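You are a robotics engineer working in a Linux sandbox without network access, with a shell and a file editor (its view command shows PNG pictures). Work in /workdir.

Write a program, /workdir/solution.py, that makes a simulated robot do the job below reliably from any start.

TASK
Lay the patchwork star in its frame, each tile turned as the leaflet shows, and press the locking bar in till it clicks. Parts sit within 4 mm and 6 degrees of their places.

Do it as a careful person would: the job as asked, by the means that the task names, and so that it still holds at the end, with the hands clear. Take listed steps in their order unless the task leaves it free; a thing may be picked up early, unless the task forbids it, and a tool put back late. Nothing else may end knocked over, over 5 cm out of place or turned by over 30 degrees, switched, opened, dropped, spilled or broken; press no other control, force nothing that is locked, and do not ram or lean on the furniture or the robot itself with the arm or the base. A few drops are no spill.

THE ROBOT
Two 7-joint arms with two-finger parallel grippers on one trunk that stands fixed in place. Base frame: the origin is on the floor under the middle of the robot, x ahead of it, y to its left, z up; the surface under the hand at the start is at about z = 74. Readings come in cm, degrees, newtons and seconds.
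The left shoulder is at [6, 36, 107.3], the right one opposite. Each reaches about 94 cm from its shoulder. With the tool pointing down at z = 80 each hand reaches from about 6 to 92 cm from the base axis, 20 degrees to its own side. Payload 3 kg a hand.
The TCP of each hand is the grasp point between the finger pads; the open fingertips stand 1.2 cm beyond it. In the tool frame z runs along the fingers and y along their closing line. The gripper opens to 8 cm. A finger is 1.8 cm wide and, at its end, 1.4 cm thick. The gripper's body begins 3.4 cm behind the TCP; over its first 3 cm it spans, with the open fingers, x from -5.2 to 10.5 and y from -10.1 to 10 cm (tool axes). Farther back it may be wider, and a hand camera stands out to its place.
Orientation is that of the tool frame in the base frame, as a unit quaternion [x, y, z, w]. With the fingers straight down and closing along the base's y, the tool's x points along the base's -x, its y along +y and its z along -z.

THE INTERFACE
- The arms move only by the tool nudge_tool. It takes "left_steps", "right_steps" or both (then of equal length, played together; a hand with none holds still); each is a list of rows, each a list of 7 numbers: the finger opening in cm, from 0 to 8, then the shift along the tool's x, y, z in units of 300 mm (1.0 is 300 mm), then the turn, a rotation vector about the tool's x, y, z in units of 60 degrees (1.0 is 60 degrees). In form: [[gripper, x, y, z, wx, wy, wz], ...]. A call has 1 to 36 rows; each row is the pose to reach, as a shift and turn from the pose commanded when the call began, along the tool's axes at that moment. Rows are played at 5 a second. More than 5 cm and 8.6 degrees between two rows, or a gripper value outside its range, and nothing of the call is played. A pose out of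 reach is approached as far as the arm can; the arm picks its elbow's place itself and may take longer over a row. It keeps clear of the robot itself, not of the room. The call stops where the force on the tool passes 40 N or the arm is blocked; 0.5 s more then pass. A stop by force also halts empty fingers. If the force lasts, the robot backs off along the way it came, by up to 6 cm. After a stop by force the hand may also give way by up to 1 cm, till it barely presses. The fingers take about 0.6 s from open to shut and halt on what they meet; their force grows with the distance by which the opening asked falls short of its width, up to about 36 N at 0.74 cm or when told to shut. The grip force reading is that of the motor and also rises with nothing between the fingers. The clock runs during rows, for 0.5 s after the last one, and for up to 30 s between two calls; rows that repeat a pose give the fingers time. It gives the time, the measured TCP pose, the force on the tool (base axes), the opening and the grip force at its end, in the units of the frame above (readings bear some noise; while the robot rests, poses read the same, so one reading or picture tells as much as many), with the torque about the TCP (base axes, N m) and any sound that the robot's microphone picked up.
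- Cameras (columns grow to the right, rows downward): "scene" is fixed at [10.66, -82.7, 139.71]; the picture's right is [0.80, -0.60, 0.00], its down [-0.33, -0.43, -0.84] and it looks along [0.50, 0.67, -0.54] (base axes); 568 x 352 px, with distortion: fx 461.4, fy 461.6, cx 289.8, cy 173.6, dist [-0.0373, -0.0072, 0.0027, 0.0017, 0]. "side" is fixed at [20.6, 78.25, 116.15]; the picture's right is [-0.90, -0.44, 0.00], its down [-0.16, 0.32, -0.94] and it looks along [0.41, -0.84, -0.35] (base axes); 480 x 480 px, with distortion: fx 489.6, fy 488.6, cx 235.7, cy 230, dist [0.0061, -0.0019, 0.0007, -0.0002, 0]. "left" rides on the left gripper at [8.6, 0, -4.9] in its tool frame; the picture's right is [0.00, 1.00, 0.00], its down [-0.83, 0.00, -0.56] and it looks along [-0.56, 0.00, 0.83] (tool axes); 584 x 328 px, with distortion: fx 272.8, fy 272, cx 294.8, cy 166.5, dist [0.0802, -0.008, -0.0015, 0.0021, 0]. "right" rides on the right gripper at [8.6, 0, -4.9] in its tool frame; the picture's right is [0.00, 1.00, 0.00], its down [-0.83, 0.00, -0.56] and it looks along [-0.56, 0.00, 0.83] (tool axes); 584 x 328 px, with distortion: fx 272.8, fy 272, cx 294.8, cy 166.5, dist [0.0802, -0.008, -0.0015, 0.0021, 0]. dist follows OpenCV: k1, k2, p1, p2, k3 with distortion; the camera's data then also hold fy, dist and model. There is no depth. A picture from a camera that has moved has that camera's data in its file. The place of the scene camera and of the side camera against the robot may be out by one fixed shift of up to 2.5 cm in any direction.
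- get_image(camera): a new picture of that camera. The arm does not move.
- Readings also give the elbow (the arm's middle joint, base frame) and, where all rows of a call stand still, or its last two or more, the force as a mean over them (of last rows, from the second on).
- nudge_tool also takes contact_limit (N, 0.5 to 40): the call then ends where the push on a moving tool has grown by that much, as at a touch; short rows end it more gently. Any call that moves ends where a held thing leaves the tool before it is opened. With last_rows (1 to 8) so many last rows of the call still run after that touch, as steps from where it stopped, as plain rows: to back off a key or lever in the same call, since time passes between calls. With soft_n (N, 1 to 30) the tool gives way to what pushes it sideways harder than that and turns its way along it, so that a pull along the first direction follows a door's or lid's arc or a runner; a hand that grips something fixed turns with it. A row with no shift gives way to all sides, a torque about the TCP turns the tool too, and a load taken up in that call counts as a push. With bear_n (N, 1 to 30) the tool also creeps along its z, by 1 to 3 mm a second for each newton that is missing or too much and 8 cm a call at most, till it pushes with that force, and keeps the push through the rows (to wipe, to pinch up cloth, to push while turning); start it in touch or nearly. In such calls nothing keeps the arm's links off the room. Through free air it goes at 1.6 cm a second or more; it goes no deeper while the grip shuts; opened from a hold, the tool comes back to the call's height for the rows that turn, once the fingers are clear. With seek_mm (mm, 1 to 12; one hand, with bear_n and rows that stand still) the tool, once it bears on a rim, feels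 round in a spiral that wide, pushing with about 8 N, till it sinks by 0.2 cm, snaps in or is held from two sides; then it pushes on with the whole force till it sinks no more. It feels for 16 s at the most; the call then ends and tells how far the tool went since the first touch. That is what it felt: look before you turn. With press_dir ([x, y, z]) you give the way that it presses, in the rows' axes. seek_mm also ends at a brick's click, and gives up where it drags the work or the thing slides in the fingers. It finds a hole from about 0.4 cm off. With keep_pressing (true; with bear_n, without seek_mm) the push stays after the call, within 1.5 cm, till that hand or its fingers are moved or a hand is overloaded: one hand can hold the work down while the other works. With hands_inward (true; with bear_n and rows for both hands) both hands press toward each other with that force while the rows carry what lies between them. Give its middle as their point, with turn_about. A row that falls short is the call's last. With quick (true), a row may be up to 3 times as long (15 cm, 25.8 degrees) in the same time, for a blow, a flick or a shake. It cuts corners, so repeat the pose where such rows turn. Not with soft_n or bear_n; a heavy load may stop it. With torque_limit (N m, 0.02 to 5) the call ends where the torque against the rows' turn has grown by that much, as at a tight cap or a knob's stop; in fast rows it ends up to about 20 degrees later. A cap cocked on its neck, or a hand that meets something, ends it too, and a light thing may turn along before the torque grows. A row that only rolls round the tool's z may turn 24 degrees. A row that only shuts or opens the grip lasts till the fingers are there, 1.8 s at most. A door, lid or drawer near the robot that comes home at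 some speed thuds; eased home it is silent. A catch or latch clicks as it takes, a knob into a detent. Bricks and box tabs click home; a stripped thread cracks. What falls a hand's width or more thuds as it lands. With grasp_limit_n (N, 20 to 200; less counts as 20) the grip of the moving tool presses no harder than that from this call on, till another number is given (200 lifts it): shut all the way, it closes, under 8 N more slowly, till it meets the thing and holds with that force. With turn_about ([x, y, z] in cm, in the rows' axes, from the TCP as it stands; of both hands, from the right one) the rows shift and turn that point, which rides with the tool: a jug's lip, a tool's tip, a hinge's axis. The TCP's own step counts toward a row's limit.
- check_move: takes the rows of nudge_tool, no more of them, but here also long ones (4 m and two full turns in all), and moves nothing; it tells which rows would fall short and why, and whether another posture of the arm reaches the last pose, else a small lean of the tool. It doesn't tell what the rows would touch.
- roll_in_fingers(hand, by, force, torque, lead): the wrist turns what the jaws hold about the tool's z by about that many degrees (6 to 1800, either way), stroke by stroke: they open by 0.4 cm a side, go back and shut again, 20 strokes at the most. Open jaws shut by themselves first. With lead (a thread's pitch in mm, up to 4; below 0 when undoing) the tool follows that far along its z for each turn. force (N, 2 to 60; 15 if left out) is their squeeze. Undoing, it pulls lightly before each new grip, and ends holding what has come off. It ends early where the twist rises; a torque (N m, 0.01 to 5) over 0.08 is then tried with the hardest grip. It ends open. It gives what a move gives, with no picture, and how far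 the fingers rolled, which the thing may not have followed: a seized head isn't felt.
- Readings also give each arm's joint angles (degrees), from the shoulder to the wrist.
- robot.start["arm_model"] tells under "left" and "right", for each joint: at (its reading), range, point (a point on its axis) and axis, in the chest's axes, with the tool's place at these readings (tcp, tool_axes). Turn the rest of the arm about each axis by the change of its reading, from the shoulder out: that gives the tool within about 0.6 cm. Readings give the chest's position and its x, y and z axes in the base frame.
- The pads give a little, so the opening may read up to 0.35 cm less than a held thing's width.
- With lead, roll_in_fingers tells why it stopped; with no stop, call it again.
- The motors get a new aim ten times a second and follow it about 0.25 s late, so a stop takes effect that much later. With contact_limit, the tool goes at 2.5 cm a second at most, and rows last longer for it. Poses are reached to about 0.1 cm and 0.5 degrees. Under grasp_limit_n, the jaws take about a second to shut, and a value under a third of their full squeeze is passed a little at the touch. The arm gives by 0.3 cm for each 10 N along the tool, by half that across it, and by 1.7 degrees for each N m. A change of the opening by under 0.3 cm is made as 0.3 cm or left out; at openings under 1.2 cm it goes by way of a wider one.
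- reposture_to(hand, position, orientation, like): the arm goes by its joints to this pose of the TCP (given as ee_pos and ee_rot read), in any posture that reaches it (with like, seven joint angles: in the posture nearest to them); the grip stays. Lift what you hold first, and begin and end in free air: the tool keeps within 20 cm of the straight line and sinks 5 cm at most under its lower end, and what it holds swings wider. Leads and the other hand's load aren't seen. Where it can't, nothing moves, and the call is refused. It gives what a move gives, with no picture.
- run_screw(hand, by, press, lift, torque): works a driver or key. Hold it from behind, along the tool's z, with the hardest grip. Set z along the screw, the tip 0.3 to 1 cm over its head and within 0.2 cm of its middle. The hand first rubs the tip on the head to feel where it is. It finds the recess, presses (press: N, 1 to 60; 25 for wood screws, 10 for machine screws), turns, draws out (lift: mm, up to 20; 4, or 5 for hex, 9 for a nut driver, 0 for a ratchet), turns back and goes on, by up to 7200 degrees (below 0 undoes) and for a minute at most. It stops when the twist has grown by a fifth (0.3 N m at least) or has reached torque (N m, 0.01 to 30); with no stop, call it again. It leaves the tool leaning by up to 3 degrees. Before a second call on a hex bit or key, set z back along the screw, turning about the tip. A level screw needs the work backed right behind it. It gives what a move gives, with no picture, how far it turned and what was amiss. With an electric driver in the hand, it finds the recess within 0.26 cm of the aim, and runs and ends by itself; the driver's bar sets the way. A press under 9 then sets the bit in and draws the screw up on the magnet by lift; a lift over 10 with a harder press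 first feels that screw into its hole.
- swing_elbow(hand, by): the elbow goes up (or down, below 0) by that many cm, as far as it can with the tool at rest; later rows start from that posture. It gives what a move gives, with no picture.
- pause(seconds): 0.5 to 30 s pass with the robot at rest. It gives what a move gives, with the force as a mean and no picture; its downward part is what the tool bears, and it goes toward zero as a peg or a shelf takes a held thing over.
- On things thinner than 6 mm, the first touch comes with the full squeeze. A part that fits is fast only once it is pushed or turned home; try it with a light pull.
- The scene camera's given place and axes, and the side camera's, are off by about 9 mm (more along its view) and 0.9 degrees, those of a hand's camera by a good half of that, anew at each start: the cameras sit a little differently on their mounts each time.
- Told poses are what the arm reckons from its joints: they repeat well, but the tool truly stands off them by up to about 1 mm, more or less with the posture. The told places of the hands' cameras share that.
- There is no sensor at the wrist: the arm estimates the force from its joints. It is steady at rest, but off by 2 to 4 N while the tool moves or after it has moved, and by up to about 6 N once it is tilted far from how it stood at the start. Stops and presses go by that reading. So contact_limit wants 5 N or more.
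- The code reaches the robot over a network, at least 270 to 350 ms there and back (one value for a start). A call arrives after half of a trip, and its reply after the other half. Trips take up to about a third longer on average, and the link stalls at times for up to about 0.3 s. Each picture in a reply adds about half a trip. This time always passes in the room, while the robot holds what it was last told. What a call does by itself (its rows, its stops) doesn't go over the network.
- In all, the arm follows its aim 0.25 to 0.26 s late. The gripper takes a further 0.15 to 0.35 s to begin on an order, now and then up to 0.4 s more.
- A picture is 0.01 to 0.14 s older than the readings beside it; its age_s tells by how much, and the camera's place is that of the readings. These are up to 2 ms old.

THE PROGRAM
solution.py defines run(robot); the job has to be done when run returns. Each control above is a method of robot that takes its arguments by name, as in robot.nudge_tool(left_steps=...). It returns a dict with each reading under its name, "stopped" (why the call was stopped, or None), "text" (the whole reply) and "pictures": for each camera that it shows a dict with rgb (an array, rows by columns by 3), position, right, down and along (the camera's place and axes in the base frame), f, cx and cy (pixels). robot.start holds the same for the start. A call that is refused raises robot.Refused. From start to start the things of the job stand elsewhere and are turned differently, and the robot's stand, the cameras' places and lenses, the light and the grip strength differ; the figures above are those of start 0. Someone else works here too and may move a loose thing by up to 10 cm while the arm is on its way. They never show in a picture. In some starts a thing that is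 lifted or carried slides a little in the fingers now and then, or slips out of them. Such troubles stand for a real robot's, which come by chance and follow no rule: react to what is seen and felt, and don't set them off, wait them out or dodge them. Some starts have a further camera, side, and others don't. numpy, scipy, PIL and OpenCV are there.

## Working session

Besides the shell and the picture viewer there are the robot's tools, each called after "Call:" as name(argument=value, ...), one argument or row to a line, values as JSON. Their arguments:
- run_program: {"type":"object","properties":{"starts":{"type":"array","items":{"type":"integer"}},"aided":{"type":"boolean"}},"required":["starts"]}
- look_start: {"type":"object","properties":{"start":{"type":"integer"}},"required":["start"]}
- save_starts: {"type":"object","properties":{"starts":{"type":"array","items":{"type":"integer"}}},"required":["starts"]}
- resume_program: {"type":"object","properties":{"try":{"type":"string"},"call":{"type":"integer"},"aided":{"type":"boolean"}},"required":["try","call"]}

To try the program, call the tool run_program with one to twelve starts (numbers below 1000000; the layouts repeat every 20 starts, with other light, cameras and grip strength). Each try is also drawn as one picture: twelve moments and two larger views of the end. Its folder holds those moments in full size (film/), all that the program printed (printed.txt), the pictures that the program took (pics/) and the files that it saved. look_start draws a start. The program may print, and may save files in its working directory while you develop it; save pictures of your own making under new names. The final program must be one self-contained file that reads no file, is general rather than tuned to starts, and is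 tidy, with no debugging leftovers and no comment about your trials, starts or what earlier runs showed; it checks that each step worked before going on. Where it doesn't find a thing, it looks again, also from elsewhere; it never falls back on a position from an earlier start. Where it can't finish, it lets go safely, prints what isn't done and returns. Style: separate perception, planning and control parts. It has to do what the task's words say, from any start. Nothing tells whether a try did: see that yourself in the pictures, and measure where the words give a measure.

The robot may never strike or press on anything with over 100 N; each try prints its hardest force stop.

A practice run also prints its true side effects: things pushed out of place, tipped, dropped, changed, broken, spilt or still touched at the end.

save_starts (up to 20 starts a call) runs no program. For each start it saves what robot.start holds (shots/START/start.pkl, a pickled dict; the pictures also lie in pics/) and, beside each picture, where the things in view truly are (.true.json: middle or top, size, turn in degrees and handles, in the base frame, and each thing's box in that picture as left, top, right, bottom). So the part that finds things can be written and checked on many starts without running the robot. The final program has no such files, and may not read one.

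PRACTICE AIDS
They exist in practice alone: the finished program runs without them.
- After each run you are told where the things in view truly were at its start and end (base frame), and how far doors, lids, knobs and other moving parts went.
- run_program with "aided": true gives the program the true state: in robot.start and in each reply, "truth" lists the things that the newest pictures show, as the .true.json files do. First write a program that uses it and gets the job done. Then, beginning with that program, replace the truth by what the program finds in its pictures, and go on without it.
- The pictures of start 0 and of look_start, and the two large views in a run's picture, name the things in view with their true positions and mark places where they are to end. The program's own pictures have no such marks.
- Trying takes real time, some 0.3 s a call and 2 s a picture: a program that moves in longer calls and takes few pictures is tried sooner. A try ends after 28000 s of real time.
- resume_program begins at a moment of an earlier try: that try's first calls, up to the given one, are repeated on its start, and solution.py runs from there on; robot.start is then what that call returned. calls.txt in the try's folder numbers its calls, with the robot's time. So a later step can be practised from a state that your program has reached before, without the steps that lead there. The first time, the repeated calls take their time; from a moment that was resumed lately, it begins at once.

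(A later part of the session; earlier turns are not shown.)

```bash
cd /workdir && head -c 5000 runs/022_start32/log.txt; echo; echo ------; head -30 runs/022_start32/printed.txt
```

```text
  #2 2s r (45.00 -45.00 104.00 y0 t0) e [ 0.    0.04 -0.01] 0.2 F [-3.1  1.5  2.8] gap 8.00/8.0 q7 -9/13  
  #4 5s l (46.00 12.00 104.00 y0 t15) e [0.03 0.   0.01] 0.1 F [ 0.4 -0.9  0.7] gap 8.00/8.0 q7 24/31  
  #5 pic 0 left
  #7 8s l (70.00 16.00 104.00 y0 t15) e [ 0.02  0.04 -0.07] 0.1 F [-0.6 -1.   1.4] gap 8.00/8.0 q7 17/18  
  #8 pic 1 left
  #10 11s l (70.00 42.00 104.00 y0 t15) e [-0.04  0.01  0.  ] 0.1 F [-0.5 -1.   1.3] gap 8.00/8.0 q7 -5/-5  
  #11 pic 2 left
  #13 14s l (52.00 40.00 104.00 y-0 t15) e [-0.02  0.01 -0.01] 0.1 F [1.  0.3 0.2] gap 8.00/8.0 q7 -4/-5  
  #14 pic 3 left
  #16 16s l (45.00 45.00 104.00 y0 t0) e [ 0.   -0.04  0.03] 0.1 F [ 0.3 -1.9  0.5] gap 8.00/8.0 q7 -11/-13  
  #18 19s r (46.00 -12.00 104.00 y0 t15) e [ 0.03  0.07 -0.01] 0.2 F [-0.9 -0.8  2.7] gap 8.00/8.0 q7 24/-31  
  #19 pic 4 right
  #21 22s r (70.00 -16.00 104.00 y0 t15) e [ 0.05 -0.01 -0.06] 0.2 F [-1.4 -1.   2.5] gap 8.00/8.0 q7 18/-18  
  #22 pic 5 right
  #24 26s r (70.00 -42.00 104.00 y0 t15) e [ 0.02 -0.02  0.05] 0.3 F [0.  2.6 0.5] gap 8.00/8.0 q7 -4/5  
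  #25 pic 6 right
  #27 28s r (52.00 -40.00 104.00 y0 t15) e [-0.03  0.06  0.04] 0.3 F [-1.1  0.1  2.9] gap 8.00/8.0 q7 -4/5  
  #28 pic 7 right
  #30 45s r (60.01 -31.57 89.38 y5 t20) e [-0.    0.03  0.  ] 0.2 F [-2.6 -0.5  3.1] gap 8.00/8.0 q7 3/-0  
  #31 pic 8 right
  #33 50s r (67.13 -32.62 88.32 y-85 t12) e [-0.01  0.05  0.02] 0.2 F [0.3 2.4 2.9] gap 8.00/8.0 q7 72/-85  
  #34 pic 9 right
  #36 54s r (68.62 -30.87 88.32 y5 t12) e [-0.   -0.01  0.04] 0.2 F [-1.6 -0.6  2.8] gap 8.00/8.0 q7 2/0  
  #37 pic 10 right
  #39 58s r (66.82 -28.78 88.22 y95 t15) e [ 0.    0.04 -0.02] 0.2 F [-0.9 -2.   1.1] gap 8.00/8.0 q7 -65/83  
  #40 pic 11 right
  #42 62s r (64.13 -30.73 89.96 y175 t20) e [0.03 0.02 0.02] 0.2 F [-0.1 -0.7  1.1] gap 8.00/8.0 q7 -139/168  
  #43 pic 12 right
  #46 70s r (45.00 -45.00 104.00 y0 t0) e [ 0.03  0.03 -0.01] 0.2 F [-0.3 -0.4  1.6] gap 8.00/8.0 q7 -26/13  
  #48 72s l (60.17 23.57 89.38 y-13 t20) e [0.04 0.   0.  ] 0.2 F [-0.9 -2.2  0.6] gap 8.00/8.0 q7 3/-0  
  #49 pic 13 left
  #51 77s l (67.36 23.59 88.32 y77 t12) e [-0.01  0.04  0.03] 0.2 F [-1.  -0.3  1.2] gap 8.00/8.0 q7 72/85  
  #52 pic 14 left
  #54 81s l (68.59 21.64 88.32 y-13 t12) e [-0.01  0.03  0.01] 0.0 F [-0.1  0.1  1.1] gap 8.00/8.0 q7 2/-0  
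  #55 pic 15 left
  #57 85s l (66.50 19.83 88.22 y-103 t15) e [ 0.06  0.01 -0.02] 0.3 F [ 1.  -0.8  0.7] gap 8.00/8.0 q7 -65/-83  
  #58 pic 16 left
  #60 89s l (64.12 22.15 89.96 y177 t20) e [0.01 0.   0.03] 0.1 F [ 1.4 -2.3  0. ] gap 8.00/8.0 q7 -138/-168  
  #61 pic 17 left
track_frame -> False (92.65 -39.28 75.80 y-1.3 t0.0)
find_bar -> True [ 69.25 -49.02  76.82] z-axis [-0.    0.03  1.  ] x-axis [ 1. -0.  0.]
survey -> tz 74.04 frame (92.65 -39.28 75.80 y-1.3 t0.0) leaflet (101.35 -10.81 74.00 y-2.0 t0.0) bar (69.25 -49.02 76.82 y-0.1 t1.5)
sta(67.11 -25.84 75.92 y175.3 t0.0) sta(67.30 -33.82 75.93 y3.5 t0.0) sta(67.11 16.20 75.93 y2.7 t0.0) pla(75.85 -33.72 75.95 y2.2 t0.0) pin(67.03 -41.99 75.93 y-176.2 t0.0) pin(74.47 17.02 75.95 y-115.9 t0.0) pin(68.88 30.53 75.97 y146.6 t0.0) pin(59.70 -24.96 75.94 y33.8 t0.0) sta(84.55 26.41 75.57 y-45.8 t11.8) pla(57.91 -40.79 75.94 y70.1 t0.0) pla(52.65 -15.14 75.92 y0.3 t0.0) sta(78.65 -43.88 75.96 y151.6 t0.0) pla(50.78 -4.85 75.50 y8.9 t15.6) sta(73.50 7.22 75.95 y-87.0 t0.0) sta(77.83 -25.25 75.94 y-36.2 t0.0) sta(83.85 18.69 75.65 y142.6 t13.7) pla(86.88 -6.86 77.17 y5.2 t15.2) pla(84.86 -28.29 75.05 y-20.1 t35.4) sta(93.76 -28.82 74.95 y54.4 t34.4)
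work_at STATE #61
bring_tile ======== the plain tile of row 1, place 1
  #64 127s l (45.00 45.00 104.04 y0 t0) e [-0.01  0.04 -0.02] 0.1 F [ 0.4 -2.5  0.9] gap 8.00/8.0 q7 -24/-13  
  #66 131s r (77.83 -25.25 81.19 y-36 t0) e [-0.07 -0.   -0.08] 0.2 F [0.3 0.1 4.1] gap 5.71/5.7 q7 59/-45  
approach -> right star (77.83 -25.25 75.94 y-36.2 t0.0) cost 10.0 open 5.7 grip [0.   0.   0.75]
  #67 pic 18 right
update_tiles -> sta(67.11 -25.84 75.92 y175.3 t0.0) pla(75.85 -33.72 75.95 y2.2 t0.0) sta(77.79 -25.24 75.93 y-36.4 t0.0) pla(84.86 -28.29 75.05 y-20.1 t35.4)
  #68 133s r (77.79 -25.24 81.18 y-36 t0) e [ 0.03 -0.    0.03] 0.2 F [ 0.4 -0.5  2.8] gap 5.71/5.7 q7 59/-45  
  #69 135s r (77.79 -25.24 76.68 y-36 t0) e [0.02 0.01 0.02] 0.2 F [-2.7 -0.8  4.2] gap 5.71/5.7 q7 60/-45  
  #70 137s r (77.79 -25.24 76.68 y-36 t0) e [0.02 0.01 0.03] 0.2 F [-2.5 -1.   4.4] gap 4.35/3.5 q7 60/-45  
  #71 139s r (77.79 -25.24 80.19 y-36 t0) e [ 0.02  0.02 -0.03] 0.2 F [ 0.9 -0.2  1.3] gap 4.35/3.5 q7 59/-45  
  #72 pic 19 right
measure_held -> [-0.19  0.05  0.65] z-axis [ 0.01  0.   -1.  ] x-axis [-1.   -0.   -0.01] was [ 0.   -0.    0.75] z-axis [-0. -0. -1.] x-axis [-1.  0.  0.]
  #73 pic 20 right
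measure_held -> [-0.19  0.05  0.65] z-axis [ 0.01  0.   -1.  ] x-axis [-1.   -0.   -0.01] was [-0.19  0.05  0.65] z-axis [ 0.01  0.   -1.  ] x-axis [-1.   -0.   -0.01]
set_aside 
  #75 142s r (78.45 -17.89 80.19 y-36 t0) e [-0.03 -0.    0.02] 0.1 F 
------
the plain tile of row 1, place 1: no way was found to get hold of it
the plain tile of row 1, place 1: the tile was not where it had been seen
the plain tile of row 1, place 1: the fingers didn't get hold of the tile
the plain tile of row 1, place 1: the tile slipped out of the fingers
the plain tile of row 1, place 1: the tile was not where it had been seen
the plain tile of row 1, place 1: the tile was not where it had been seen
the plain tile of row 1, place 1: the tile slipped out of the fingers
the plain tile of row 1, place 1: the tile slipped out of the fingers
the plain tile of row 1, place 1: the fingers didn't get hold of the tile
the plain tile of row 1, place 1: the tile was not where it had been seen
the plain tile of row 1, place 1: the tile slipped out of the fingers
the plain tile of row 1, place 1: the tile was not where it had been seen
the plain tile of row 1, place 1: the tile was not where it had been seen
the plain tile of row 1, place 1: the tile was not where it had been seen
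the plain tile of row 1, place 1: seen from near, the grip had no room
the plain tile of row 1, place 1: the tile was not where it had been seen
the plain tile of row 1, place 1: the tile was not where it had been seen
the plain tile of row 1, place 1: the tile was not where it had been seen
the plain tile of row 1, place 1: the tile was not where it had been seen
the plain tile of row 1, place 1: the tile was not where it had been seen
the plain tile of row 1, place 1: the tile was not where it had been seen
the plain tile of row 1, place 1: the fingers didn't get hold of the tile
the plain tile of row 1, place 1: the tile was not where it had been seen
the plain tile of row 1, place 1: the tile slipped out of the fingers
the plain tile of row 1, place 1: the tile was not where it had been seen
Not done: the plain tile of row 1, place 1 is not in its place; the star tile of row 1, place 2 is not in its place; the star tile of row 1, place 3 is not in its place; the plain tile of row 1, place 4 is not in its place; the star tile of row 2, place 1 is not in its place; the pinwheel tile of row 2, place 2 is not in its place; the pinwheel tile of row 2, place 3 is not in its place; the star tile of row 2, place 4 is not in its place; the star tile of row 3, place 1 is not in its place; the pinwheel tile of row 3, place 2 is not in its place; the pinwheel tile of row 3, place 3 is not in its place; the star tile of row 3, place 4 is not in its place; the plain tile of row 4, place 1 is not in its place; the star tile of row 4, place 2 is not in its place; the star tile of row 4, place 3 is not in its place; the plain tile of row 4, place 4 is not in its place; the locking bar has not clicked home.
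```

View /workdir/runs/022_start32/film.png

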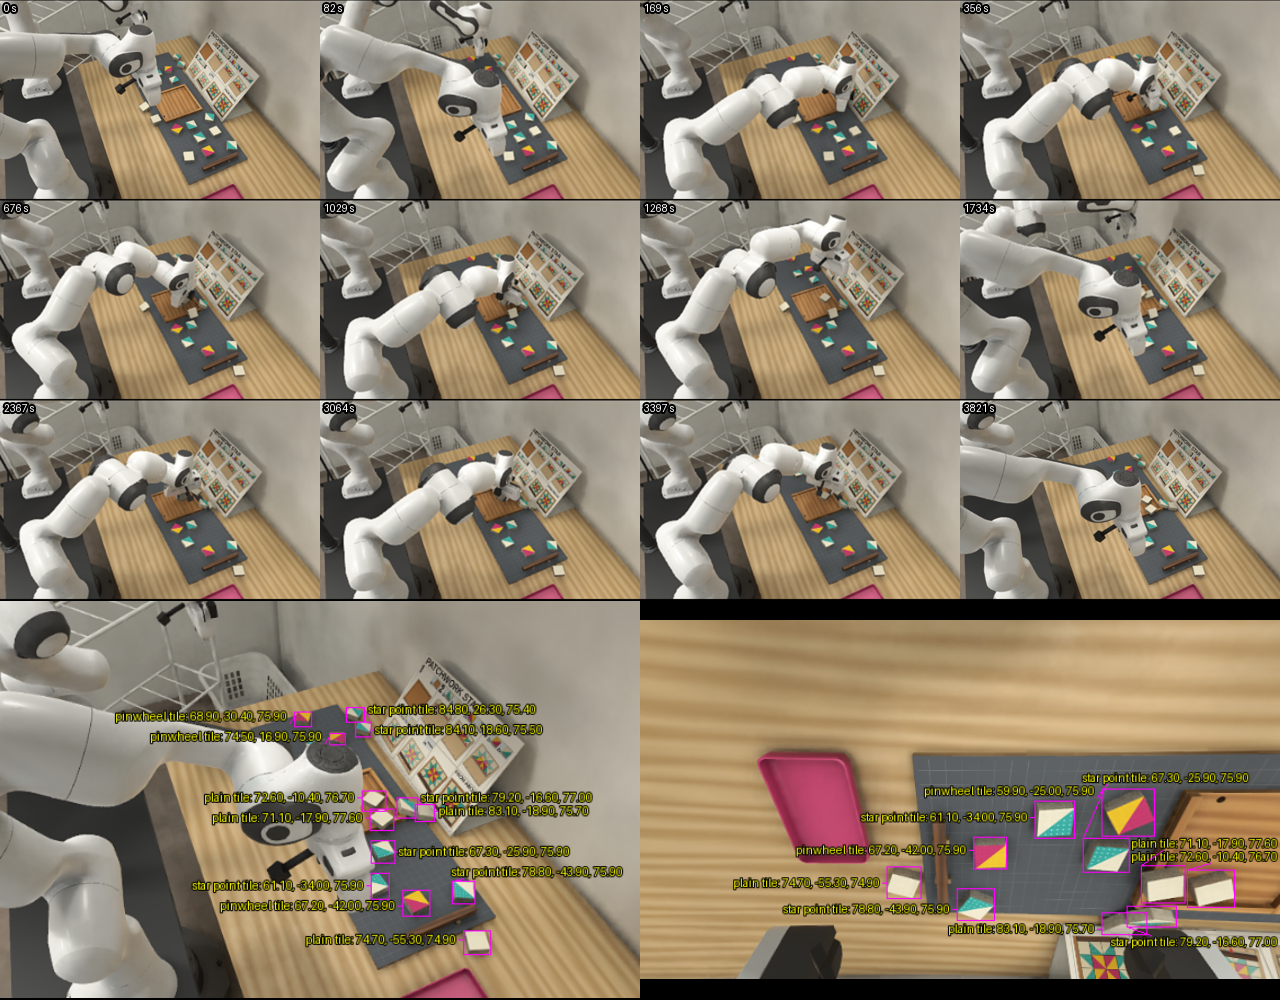

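```bash
cd /workdir && cat dev/src/10_geometry.py dev/src/20_things.py dev/src/30_views.py
```

```text
"""Lay the patchwork star in its frame and press the locking bar in.

Lengths are in cm and angles in degrees unless noted. A pose is a 4x4 matrix
that takes a thing's own axes to the robot's base frame.
"""
import contextlib
import copy
import itertools
import math
from dataclasses import dataclass, field

import cv2
import numpy as np
from scipy.spatial.transform import Rotation

# =============================================================================
# Geometry
# =============================================================================
X, Y, Z = np.eye(3)


def unit(v):
    return v / np.maximum(np.linalg.norm(v, axis=-1, keepdims=True), 1e-12)


def rotation(axis, degrees):
    return cv2.Rodrigues(np.asarray(axis, float) * math.radians(degrees))[0]


def pose(position=(0, 0, 0), axes=np.eye(3)):
    matrix = np.eye(4)
    matrix[:3, :3], matrix[:3, 3] = axes, position
    return matrix


def shift(x=0.0, y=0.0, z=0.0):
    return pose((x, y, z))


def turn(axis, degrees):
    return pose(axes=rotation(axis, degrees))


def inverse(p):
    return pose(-p[:3, :3].T @ p[:3, 3], p[:3, :3].T)


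def apply(p, points):
    return np.asarray(points, float) @ p[:3, :3].T + p[:3, 3]


def turn_between(a, b):
    """Rotation vector (degrees, in the axes of a) that takes pose a to pose b."""
    return Rotation.from_matrix(a[:3, :3].T @ b[:3, :3]).as_rotvec(degrees=True)


def separation(a, b):
    """Distance and angle between two poses."""
    return np.linalg.norm(a[:3, 3] - b[:3, 3]), np.linalg.norm(turn_between(a, b))


def is_near(a, b, distance, angle=180.0):
    apart, turned = separation(a, b)
    return apart < distance and turned <= angle


def blend(a, b, share):
    position = a[:3, 3] + share * (b[:3, 3] - a[:3, 3])
    return pose(position, a[:3, :3] @ rotation(turn_between(a, b), share))


def wrap(degrees, period=360.0):
    return (degrees + period / 2) % period - period / 2


def bearing(direction):
    return math.degrees(math.atan2(direction[1], direction[0]))


def yaw_of(p):
    return math.degrees(math.atan2(p[1, 0] - p[0, 1], p[0, 0] + p[1, 1]))


def tilt_of(p):
    return math.degrees(math.acos(np.clip(p[2, 2], -1, 1)))


def level_pose(position, yaw):
    return pose(position, rotation(Z, yaw))


def tool_down(position, yaw=0.0, lean=0.0):
    """Tool pose with the fingers down. At yaw 0 the camera is on the robot's
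    side; a positive lean raises the camera, so that it looks more steeply."""
    return pose(position, rotation(Z, yaw) @ rotation(Y, 180 + lean))


CUBE_CORNERS = np.array(list(itertools.product((-1.0, 1.0), repeat=3)))


@dataclass
class Box:
    pose: np.ndarray
    half: np.ndarray

    @staticmethod
    def spanning(xs, ys, zs):
        low, high = np.sort([xs, ys, zs], axis=1).T
        return Box(pose((low + high) / 2), (high - low) / 2)

    def moved(self, by):
        return Box(by @ self.pose, self.half)

    def grown(self, margin):
        return Box(self.pose, self.half + margin)

    def corners(self):
        return apply(self.pose, CUBE_CORNERS * self.half)

    def blocks(self, eye, points):
        """Which lines of sight from the eye to the points pass through the box."""
        into = inverse(self.pose)
        start = apply(into, eye)
        way = apply(into, points) - start
        way = np.where(np.abs(way) < 1e-9, 1e-9, way)
        a, b = (-self.half - start) / way, (self.half - start) / way
        enter, leave = np.minimum(a, b).max(-1), np.maximum(a, b).min(-1)
        return (enter < leave) & (enter < 1) & (leave > 0)


class Solids:
    """Several boxes, stacked for quick distance tests."""

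    def __init__(self, boxes):
        self.poses = np.array([box.pose for box in boxes])
        self.halves = np.array([box.half for box in boxes])

    def gap(self, other, at):
        """The least distance to other solids when these stand at a pose (by separating axes)."""
        poses = at @ self.poses
        ways = other.poses[None, :, :3, 3] - poses[:, None, :3, 3]
        local = np.abs(np.einsum("nmk,mkj->nmj", ways, other.poses[:, :3, :3]))
        rough = (local - other.halves).max(-1) - np.linalg.norm(self.halves, axis=1)[:, None]
        i, j = np.nonzero(rough < 3.0)
        if not len(i):
            return 3.0
        a, b = poses[i, :3, :3], other.poses[j, :3, :3]
        rows_a, rows_b = a.transpose(0, 2, 1), b.transpose(0, 2, 1)
        crossed = np.cross(rows_a[:, :, None], rows_b[:, None]).reshape(-1, 9, 3)
        axes = unit(np.concatenate([rows_a, rows_b, crossed + 1e-6 * Z], axis=1))
        gaps = (np.abs(axes @ ways[i, j, :, None]) - np.abs(axes @ a) @ self.halves[i, :, None]
                - np.abs(axes @ b) @ other.halves[j, :, None])
        return min(float(gaps.max(1).min()), 3.0)


# =============================================================================
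# The things of the job and the hand, each in its own axes
# =============================================================================
TABLE_Z = 74.0
MAT_THICKNESS, TRAY_HEIGHT, REST_HEIGHT = 1.0, 3.0, 0.8

# A tile's origin is its middle; its teal or magenta corner lies towards +x +y.
TILE_SIZE, TILE_HEIGHT = 4.4, 1.8
TILE_HALF = np.array([TILE_SIZE, TILE_SIZE, TILE_HEIGHT]) / 2
TILE_COLOURS = {"plain": ("cream", "cream"), "star": ("teal", "cream"),
                "pinwheel": ("magenta", "yellow")}

# The leaflet's pattern, row by row from the far wall and from left to right:
# each tile's kind and the corner in which its teal or magenta half lies.
FAR_LEFT, NEAR_LEFT, NEAR_RIGHT, FAR_RIGHT = 0, 90, 180, 270
PATTERN = (
    (("plain", FAR_LEFT), ("star", NEAR_LEFT), ("star", NEAR_RIGHT), ("plain", FAR_LEFT)),
    (("star", FAR_RIGHT), ("pinwheel", NEAR_LEFT), ("pinwheel", FAR_LEFT), ("star", FAR_LEFT)),
    (("star", NEAR_RIGHT), ("pinwheel", NEAR_RIGHT), ("pinwheel", FAR_RIGHT), ("star", NEAR_LEFT)),
    (("plain", FAR_LEFT), ("star", FAR_LEFT), ("star", FAR_RIGHT), ("plain", FAR_LEFT)))

# The frame's origin is the middle of the tile field, on its floor; x points
# from the open side to the far wall.
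FRAME_INNER, FRAME_OUTER, FRAME_NEAR = 8.96, 10.15, -10.75
FRAME_BASE, FRAME_WALL = 0.8, 0.88
HOLE_X, HOLE_RADIUS = -9.76, 0.44

# The bar's origin is its middle; x runs along it and the pegs point to -z.
BAR_HALF = np.array([8.88, 0.76, 0.9])
PEG_X, PEG_RADIUS, PEG_LENGTH = 6.0, 0.4, 0.6

# The leaflet's origin is the middle of its foot; it leans back towards +x.
LEAFLET_WIDTH, LEAFLET_HEIGHT, LEAFLET_LEAN = 42.0, 29.7, 18.0

CAMERA_MOUNT = pose((8.6, 0.0, -4.9), np.array([[0.0, -0.8267, -0.5626],
                                                [1.0, 0.0, 0.0],
                                                [0.0, -0.5626, 0.8267]]))
FINGERTIP, FINGER_WIDTH, FINGER_THICKNESS, WIDE_OPEN = 1.2, 1.8, 1.4, 8.0


@dataclass(frozen=True)
class Cell:
    row: int
    column: int
    kind: str
    yaw: float

    def pose(self, pitch=FRAME_INNER / 2):
        """The tile's pose in the frame, with the rows and columns `pitch` apart."""
        first = 0.75 * FRAME_INNER
        return level_pose((first - pitch * self.row, first - pitch * self.column, TILE_HALF[2]), self.yaw)

    def __str__(self):
        return f"the {self.kind} tile of row {self.row + 1}, place {self.column + 1}"


CELLS = [Cell(i, j, *entry) for i, row in enumerate(PATTERN) for j, entry in enumerate(row)]


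def frame_boxes(p):
    across, along = (-FRAME_OUTER, FRAME_OUTER), (FRAME_NEAR, FRAME_OUTER)
    wall, height = np.array([FRAME_INNER, FRAME_OUTER]), (0, FRAME_WALL)
    boxes = [Box.spanning(along, across, (-FRAME_BASE, 0)), Box.spanning(wall, across, height),
             Box.spanning(along, wall, height), Box.spanning(along, -wall, height)]
    return [box.moved(p) for box in boxes]


def bar_seats(frame):
    """The bar's two poses when it is pressed home."""
    return [frame @ level_pose((HOLE_X, 0, BAR_HALF[2]), yaw) for yaw in (90, -90)]


def leaflet_boxes(p):
    sheet = Box.spanning((0, 0.4), (-LEAFLET_WIDTH / 2, LEAFLET_WIDTH / 2), (0, LEAFLET_HEIGHT))
    stand = Box.spanning((3.0, 16.0), (-LEAFLET_WIDTH / 2, LEAFLET_WIDTH / 2), (0, 9.0))
    return [sheet.moved(p @ turn(Y, LEAFLET_LEAN)), stand.moved(p)]


def finger_boxes(gap):
    boxes = []
    for side in (-1, 1):
        inner = side * gap / 2
        boxes.append(Box.spanning((-0.9, 0.9), (inner, inner + side * 1.4), (-0.9, FINGERTIP)))
        boxes.append(Box.spanning((-1.1, 1.1), (inner, inner + side * 2.7), (-3.4, -0.9)))
    return boxes


def hand_boxes(gap):
    return finger_boxes(gap) + [
        Box.spanning((-3.2, 3.2), (-10.3, 10.3), (-10.0, -3.2)),
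        Box.spanning((-5.4, 10.7), (-2.8, 2.8), (-10.0, -3.2)),
        Box.spanning((-6.5, 6.5), (-6.5, 6.5), (-30.0, -10.0))]


# =============================================================================
# Perception: pictures, colours and edge fitting
# =============================================================================
def ramp(value, low, high):
    return np.clip((value - low) / (high - low), 0.0, 1.0)


def colour_shares(rgb, light):
    """Soft membership of white-balanced colours in the colours of the job."""
    r, g, b = (np.maximum(rgb[..., i], 1.0) for i in range(3))
    green, blue, bright = g / r, b / r, g / light
    hue = (g - b) / np.maximum(r - b, 1.0)
    return {
        "teal": ramp(green, 1.15, 1.45) * ramp(b / g, 0.6, 0.75),
        "magenta": ramp(green, 0.58, 0.45) * ramp(b / g, 0.95, 1.2) * ramp(r / light, 0.9, 1.3),
        "yellow": ramp(b / g, 0.50, 0.38) * ramp(green, 0.62, 0.70) * ramp(bright, 1.0, 1.4),
        "cream": (ramp(blue, 0.62, 0.70) * ramp(green, 1.15, 1.05) * ramp(green, 0.78, 0.85)
                  * ramp(bright, 1.45, 2.0)),
        "paper": ramp(blue, 0.68, 0.76) * ramp(green, 1.15, 1.05) * ramp(bright, 1.2, 1.5),
        "mat": (ramp(blue, 0.80, 0.88) * ramp(blue, 1.35, 1.25) * ramp(abs(g * g / (r * b) - 1), 0.2, 0.12)
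                * ramp(bright, 1.75, 1.45)),
        "beech": ramp(blue, 0.72, 0.60) * ramp(green, 0.55, 0.62) * ramp(b / g, 0.38, 0.48),
        "walnut": (ramp(hue, 0.50, 0.42) * ramp(hue, -0.1, 0.05) * ramp(blue, 0.88, 0.78)
                   * ramp(r / light, 1.9, 1.5)),
    }


class Camera:
    """What is known of one hand camera: its colour cast and its seat on the mount."""

    def __init__(self):
        self.correction = np.eye(4)
        self.greys = []

    def balance(self, rgb):
        """White-balance by the grey mat; also gives the mat's brightness in this light."""
        pixels = rgb[:int(0.75 * len(rgb)):4, ::4].reshape(-1, 3)
        r, g, b = np.maximum(pixels, 1.0).T
        grey = (b / r > 0.9) & (b / r < 1.45) & (abs(g * g / (r * b) - 1) < 0.1) & (g > 35) & (g < 150)
        if grey.mean() > 0.2:
            colour = np.median(pixels[grey], axis=0)
            self.greys.append(colour / colour[1])
        cast = np.median(self.greys, axis=0) if self.greys else np.array([0.97, 1.0, 1.03])
        wood = (b / r < 0.7) & (g / r > 0.62) & (g / r < 0.9)
        samples = np.concatenate([g[grey], g[wood] / 1.65])
        light = np.median(samples) if len(samples) > 200 else 80.0
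        return (rgb / cast).astype(np.float32), float(light)


class View:
    """An undistorted picture of a hand camera, with the place it was taken from."""

    def __init__(self, picture, camera, gap):
        self.camera = camera
        axes = np.column_stack([picture[k] for k in ("right", "down", "along")])
        self.told = pose(picture["position"], Rotation.from_matrix(axes).as_matrix())
        self.focal = np.array([picture["f"], picture.get("fy", picture["f"])], float)
        self.centre = np.array([picture["cx"], picture["cy"]], float)
        raw = np.asarray(picture["rgb"], np.float32)
        self.size = raw.shape[1::-1]
        lens = np.eye(3)
        lens[[0, 1], [0, 1]], lens[:2, 2] = self.focal, self.centre
        distortion = np.asarray(picture.get("dist", np.zeros(5)), float)
        us, vs = cv2.initUndistortRectifyMap(lens, distortion, None, lens, self.size, cv2.CV_32FC1)
        balanced, self.light = camera.balance(raw)
        straight = cv2.remap(balanced, us, vs, cv2.INTER_CUBIC, borderMode=cv2.BORDER_REPLICATE)
        self.rgb = cv2.GaussianBlur(straight, (0, 0), 0.7)
        self.inside = ((us > 1) & (us < self.size[0] - 2) & (vs > 1) & (vs < self.size[1] - 2)).astype(np.uint8)
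        self.free = self.inside.copy()
        for box in finger_boxes(gap):
            self.hide(box.moved(self.tool), 0.25)

    @property
    def pose(self):
        return self.told @ self.camera.correction

    @property
    def eye(self):
        return self.pose[:3, 3]

    @property
    def tool(self):
        return self.told @ inverse(CAMERA_MOUNT)

    def project(self, points):
        local = apply(inverse(self.pose), points)
        return self.centre + self.focal * local[..., :2] / np.maximum(local[..., 2:], 0.05)

    def rays(self, pixels):
        """Directions of pixels in the camera's axes."""
        flat = (pixels - self.centre) / self.focal
        return unit(np.concatenate([flat, np.ones_like(flat[..., :1])], axis=-1))

    def hide(self, box, margin):
        corners = np.clip(self.project(box.grown(margin).corners()), -9e3, 9e3)
        cv2.fillConvexPoly(self.free, cv2.convexHull(corners.astype(np.int32)), 0)

    def unmasked(self):
        """The same view with the fingers left in, for a look at what they hold."""
        view = copy.copy(self)
        view.free = self.inside
        return view

    def sample(self, pixels, image=None, method=cv2.INTER_LINEAR):
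        image = self.rgb if image is None else image
        grid = np.clip(pixels, -9e3, 9e3).astype(np.float32).reshape(-1, pixels.shape[-2], 2)
        return cv2.remap(image, grid, None, method).reshape(pixels.shape[:-1] + image.shape[2:])

    def shows(self, points, blockers=()):
        """Which of the points lie in the picture, behind neither fingers nor blockers."""
        seen = self.sample(self.project(points), self.free, cv2.INTER_NEAREST) > 0
        for box in blockers:
            seen &= ~box.blocks(self.eye, points)
        return seen

    def colours_at(self, points, shade=1.0):
        return colour_shares(self.sample(self.project(points)), self.light * shade)

    def shade_at(self, point):
        """The share of the light that may be left at a point, the hand being so near."""
        return 0.5 + 0.5 * ramp(np.linalg.norm(point - self.tool[:3, 3]), 6.0, 18.0)

    def pixels_per_cm(self, point):
        return self.focal[0] / np.linalg.norm(point - self.eye)


@dataclass
class Sighting:
    """Points on a thing's edges, each seen to lie in a plane through the camera."""
    view: View
    points: np.ndarray
    normals: np.ndarray
    edge_ids: np.ndarray
    tried: int

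    def errors(self, thing_pose):
        """Each point's miss in pixels, and how it changes with the poses of thing and camera."""
        camera = self.view.pose
        placed = apply(thing_pose, self.points)
        local = apply(inverse(camera), placed)
        normals = self.normals * (self.view.focal[0] / np.linalg.norm(local, axis=1))[:, None]
        in_base = normals @ camera[:3, :3].T
        by_thing = np.hstack([in_base, np.cross(placed - thing_pose[:3, 3], in_base)])
        by_camera = -np.hstack([normals, np.cross(local, normals)])
        return (normals * local).sum(1), by_thing, by_camera


@dataclass
class Edge:
    """A straight edge of a thing. `inward` points into the face that `likeness` rates."""
    start: np.ndarray
    end: np.ndarray
    inward: np.ndarray
    likeness: object


def like_colour(colour):
    scale = 0.12 * np.linalg.norm(colour) + 6.0
    return lambda rgb: scale / (scale + np.linalg.norm(rgb - colour, axis=-1))


def like_share(view, colour):
    return lambda rgb: colour_shares(rgb, view.light)[colour]


def like_face(view, p, points, blockers=()):
    """Likeness to the colour that the view shows at these points of a thing."""
    placed = apply(p, points)
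    seen = view.shows(placed, blockers)
    if seen.sum() < 3:
        return None
    return like_colour(np.median(view.sample(view.project(placed[seen])), axis=0))


def box_edges(half, eye):
    """A box's edges as seen from the eye: (start, end, inward, face normal, on the outline)."""
    axes = np.eye(3)
    for run in range(3):
        i, j = (k for k in range(3) if k != run)
        for si, sj in itertools.product((-1, 1), repeat=2):
            middle = si * half[i] * axes[i] + sj * half[j] * axes[j]
            normals = (si * axes[i], sj * axes[j])
            facing = [unit(eye - middle) @ n for n in normals]
            front = int(np.argmax(facing))
            if facing[front] > 0.1:
                yield (middle - half[run] * axes[run], middle + half[run] * axes[run],
                       -normals[1 - front], normals[front], facing[1 - front] < 0.03)


PROFILE_STEP = 0.5
EDGE_PIECES, PIECE_SAMPLES = 4, 7


def trace_edge(view, thing_pose, edge, reach, blockers=()):
    """Look for an edge within `reach` pixels of where the pose puts it.

    Gives how many pieces of it were in sight, and for each piece that was
    found the point on the thing and the plane in which the camera sees it.
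    """
    shares = np.linspace(0.1, 0.9, EDGE_PIECES * PIECE_SAMPLES)
    own = edge.start + shares[:, None] * (edge.end - edge.start)
    points = apply(thing_pose, own)
    pixels = view.project(points)
    seen = view.shows(points, blockers)
    whole = seen.reshape(EDGE_PIECES, -1).all(1)
    if not whole.any():
        return 0, []
    first, last = np.flatnonzero(seen)[[0, -1]]
    along = unit(pixels[last] - pixels[first])
    outward = np.array([along[1], -along[0]])
    inner = view.project(apply(thing_pose, own[first] + 0.2 * edge.inward))
    if (inner - pixels[first]) @ outward > 0:
        outward = -outward

    span = int((reach + 4.5) / PROFILE_STEP)
    offsets = np.arange(-span, span + 1) * PROFILE_STEP
    grid = pixels[:, None] + offsets[:, None] * outward
    like = edge.likeness(view.sample(grid))
    fall = np.zeros_like(like)
    fall[:, 4:-4] = like[:, :-8] - like[:, 8:]
    fall *= view.sample(grid, view.free, cv2.INTER_NEAREST) * seen[:, None]
    ends = np.arange(9, len(offsets) - 9)
    place = np.clip((np.arange(len(own)) - first) / (last - first), 0, 1)
    lines = ends[:, None, None] * (1 - place) + ends[None, :, None] * place
    scores = fall[np.arange(len(own)), np.rint(lines).astype(int)].sum(-1) / seen.sum()
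    best = np.unravel_index(np.argmax(scores), scores.shape)
    if scores[best] < 0.08:
        return whole.sum(), []

    coarse = pixels + ((lines[best] - span) * PROFILE_STEP)[:, None] * outward
    near = np.arange(-8, 9) * PROFILE_STEP
    profiles = view.sample(coarse[:, None] + near[:, None] * outward)
    profiles = np.median(profiles.reshape(EDGE_PIECES, PIECE_SAMPLES, len(near), 3), axis=1)
    steep = np.linalg.norm(profiles[:, 3:] - profiles[:, :-3], axis=-1)
    direction = view.pose[:3, :3].T @ thing_pose[:3, :3] @ (edge.end - edge.start)
    found = []
    for piece in np.flatnonzero(whole):
        peak = 1 + np.argmax(steep[piece, 1:-1])
        before, top, after = steep[piece, peak - 1:peak + 2]
        if top < 5.0 or top < max(before, after):
            continue
        fraction = 0.5 * (before - after) / min(before - 2 * top + after, -1e-6)
        middle = piece * PIECE_SAMPLES + PIECE_SAMPLES // 2
        pixel = coarse[middle] + (near[0] + (peak + 1.5 + fraction) * PROFILE_STEP) * outward
        found.append((own[middle], unit(np.cross(view.rays(pixel), direction))))
    return whole.sum(), found


def sight(view, thing_pose, edges, reach_cm, blockers=()):
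    reach = np.clip(reach_cm * view.pixels_per_cm(thing_pose[:3, 3]), 2.0, 18.0)
    points, normals, ids, tried = [], [], [], 0
    for number, edge in enumerate(edges):
        pieces, found = trace_edge(view, thing_pose, edge, reach, blockers)
        tried += pieces
        for point, normal in found:
            points.append(point)
            normals.append(normal)
            ids.append(number)
    return Sighting(view, np.reshape(points, (-1, 3)), np.reshape(normals, (-1, 3)),
                    np.array(ids, int), tried)


def stepped(p, step):
    """A pose shifted by step[:3] and turned about its origin by step[3:] (radians)."""
    return pose(p[:3, 3] + step[:3], cv2.Rodrigues(step[3:])[0] @ p[:3, :3])


def offset_from(prior, p):
    return np.concatenate([p[:3, 3] - prior[:3, 3],
                           Rotation.from_matrix(p[:3, :3] @ prior[:3, :3].T).as_rotvec()])


def stiffness(spread):
    """Weights of a prior with these spreads (cm along, degrees about the base axes)."""
    return np.diag(1.0 / np.concatenate([spread[:3], np.radians(spread[3:])]) ** 2)


PIXEL_NOISE = 0.35
FREE = np.array([3.0, 3.0, 1.0, 25.0, 25.0, 40.0])
FLAT = np.array([3.0, 3.0, 0.02, 0.05, 0.05, 40.0])


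def robust_weights(errors, width):
    return 1.0 / (1.0 + (errors / width) ** 2) / PIXEL_NOISE ** 2


def solve_pose(start, sightings, prior, weights):
    """The pose that best explains the sightings, held loosely to a prior pose."""
    p = start
    for width in (6.0, 3.0, 1.5, 1.0, 0.8, 0.8):
        normal, slope = weights.copy(), weights @ offset_from(prior, p)
        for sighting in sightings:
            errors, jacobian, _ = sighting.errors(p)
            weighted = jacobian.T * robust_weights(errors, width)
            normal += weighted @ jacobian
            slope += weighted @ errors
        p = stepped(p, -np.linalg.solve(normal, slope))
    return p


@dataclass
class Fit:
    pose: np.ndarray
    sightings: list

    def misses(self):
        return np.abs(np.concatenate([s.errors(self.pose)[0] for s in self.sightings] + [[]]))

    def tried(self):
        return sum(s.tried for s in self.sightings)

    def hits(self, within=1.2):
        return int((self.misses() < within).sum())

    def support(self, within=1.2):
        """The share of the edges in sight that were found where the pose puts them."""
        return self.hits(within) / max(self.tried(), 1)


def fit_edges(views, start, edges_of, spread, reaches, blockers=()):
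    """Fit a thing's pose to its edges, narrowing the search from round to round."""
    weights = stiffness(spread) if np.ndim(spread) == 1 else spread
    p, sightings = start, []
    for reach in reaches:
        sightings = [sight(view, p, edges_of(view, p), reach, blockers) for view in views]
        p = solve_pose(p, sightings, start, weights)
    return Fit(p, sightings)


class Plan:
    """A level plane of the room as a picture: rows run along x, columns along y."""

    def __init__(self, xs, ys, z, cell):
        self.cell = cell
        gx, gy = np.meshgrid(np.arange(*xs, cell), np.arange(*ys, cell), indexing="ij")
        self.points = np.stack([gx, gy, np.full_like(gx, z)], axis=-1)

    def shares(self, view, blockers=(), steepest=62.0):
        """Colour shares on the plane, and where the view shows it from well above."""
        seen = view.shows(self.points, blockers)
        seen &= unit(view.eye - self.points)[..., 2] > math.cos(math.radians(steepest))
        shares = view.colours_at(self.points)
        return {k: (v * seen).astype(np.float32) for k, v in shares.items()}, seen.astype(np.float32)

    def mosaic(self, views, colour, blockers=(), steepest=62.0):
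        """One colour's share on the plane as the mean over views, and where any view shows it."""
        total, count = np.zeros((2,) + self.points.shape[:2], np.float32)
        for view in views:
            shares, seen = self.shares(view, blockers, steepest)
            total += shares[colour]
            count += seen
        return total / np.maximum(count, 1), (count > 0).astype(np.float32)

    def patches(self, share, narrowest):
        """The pose and half sizes of the rectangle round each patch of a colour, the largest first."""
        kernel = np.ones((2 * int(narrowest / self.cell) + 1,) * 2, np.uint8)
        mask = cv2.morphologyEx((share > 0.5).astype(np.uint8), cv2.MORPH_OPEN, kernel)
        _, labels, stats, _ = cv2.connectedComponentsWithStats(mask)
        for label in 1 + np.argsort(-stats[1:, cv2.CC_STAT_AREA]):
            points = self.points[labels == label]
            middle, size, angle = cv2.minAreaRect(points[:, :2].astype(np.float32))
            yield level_pose((*middle, points[0, 2]), angle), (np.array(size) + self.cell) / 2

    def best_match(self, mosaic, radius, yaws, stencils):
        """The level pose at which the colour best fills one stencil and avoids another."""
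        share, seen = mosaic
        best = (0.0, None)
        for yaw in yaws:
            inside, outside = stencils(*self.stencil_axes(radius, yaw))
            score = (mean_under(share, inside) / np.maximum(mean_under(seen, inside), 0.7)
                     - mean_under(share, outside) / np.maximum(mean_under(seen, outside), 0.3))
            cell = np.unravel_index(np.argmax(score), score.shape)
            if score[cell] > best[0]:
                best = (score[cell], level_pose(self.points[cell], yaw))
        return best

    def stencil_axes(self, radius, yaw):
        """The coordinates of a square stencil's cells in axes turned by yaw."""
        steps = np.arange(-int(radius / self.cell), int(radius / self.cell) + 1) * self.cell
        gx, gy = np.meshgrid(steps, steps, indexing="ij")
        c, s = math.cos(math.radians(yaw)), math.sin(math.radians(yaw))
        return c * gx + s * gy, c * gy - s * gx


def mean_under(image, stencil):
    kernel = stencil.astype(np.float32) / stencil.sum()
    return cv2.filter2D(image, -1, kernel, borderType=cv2.BORDER_CONSTANT)
```

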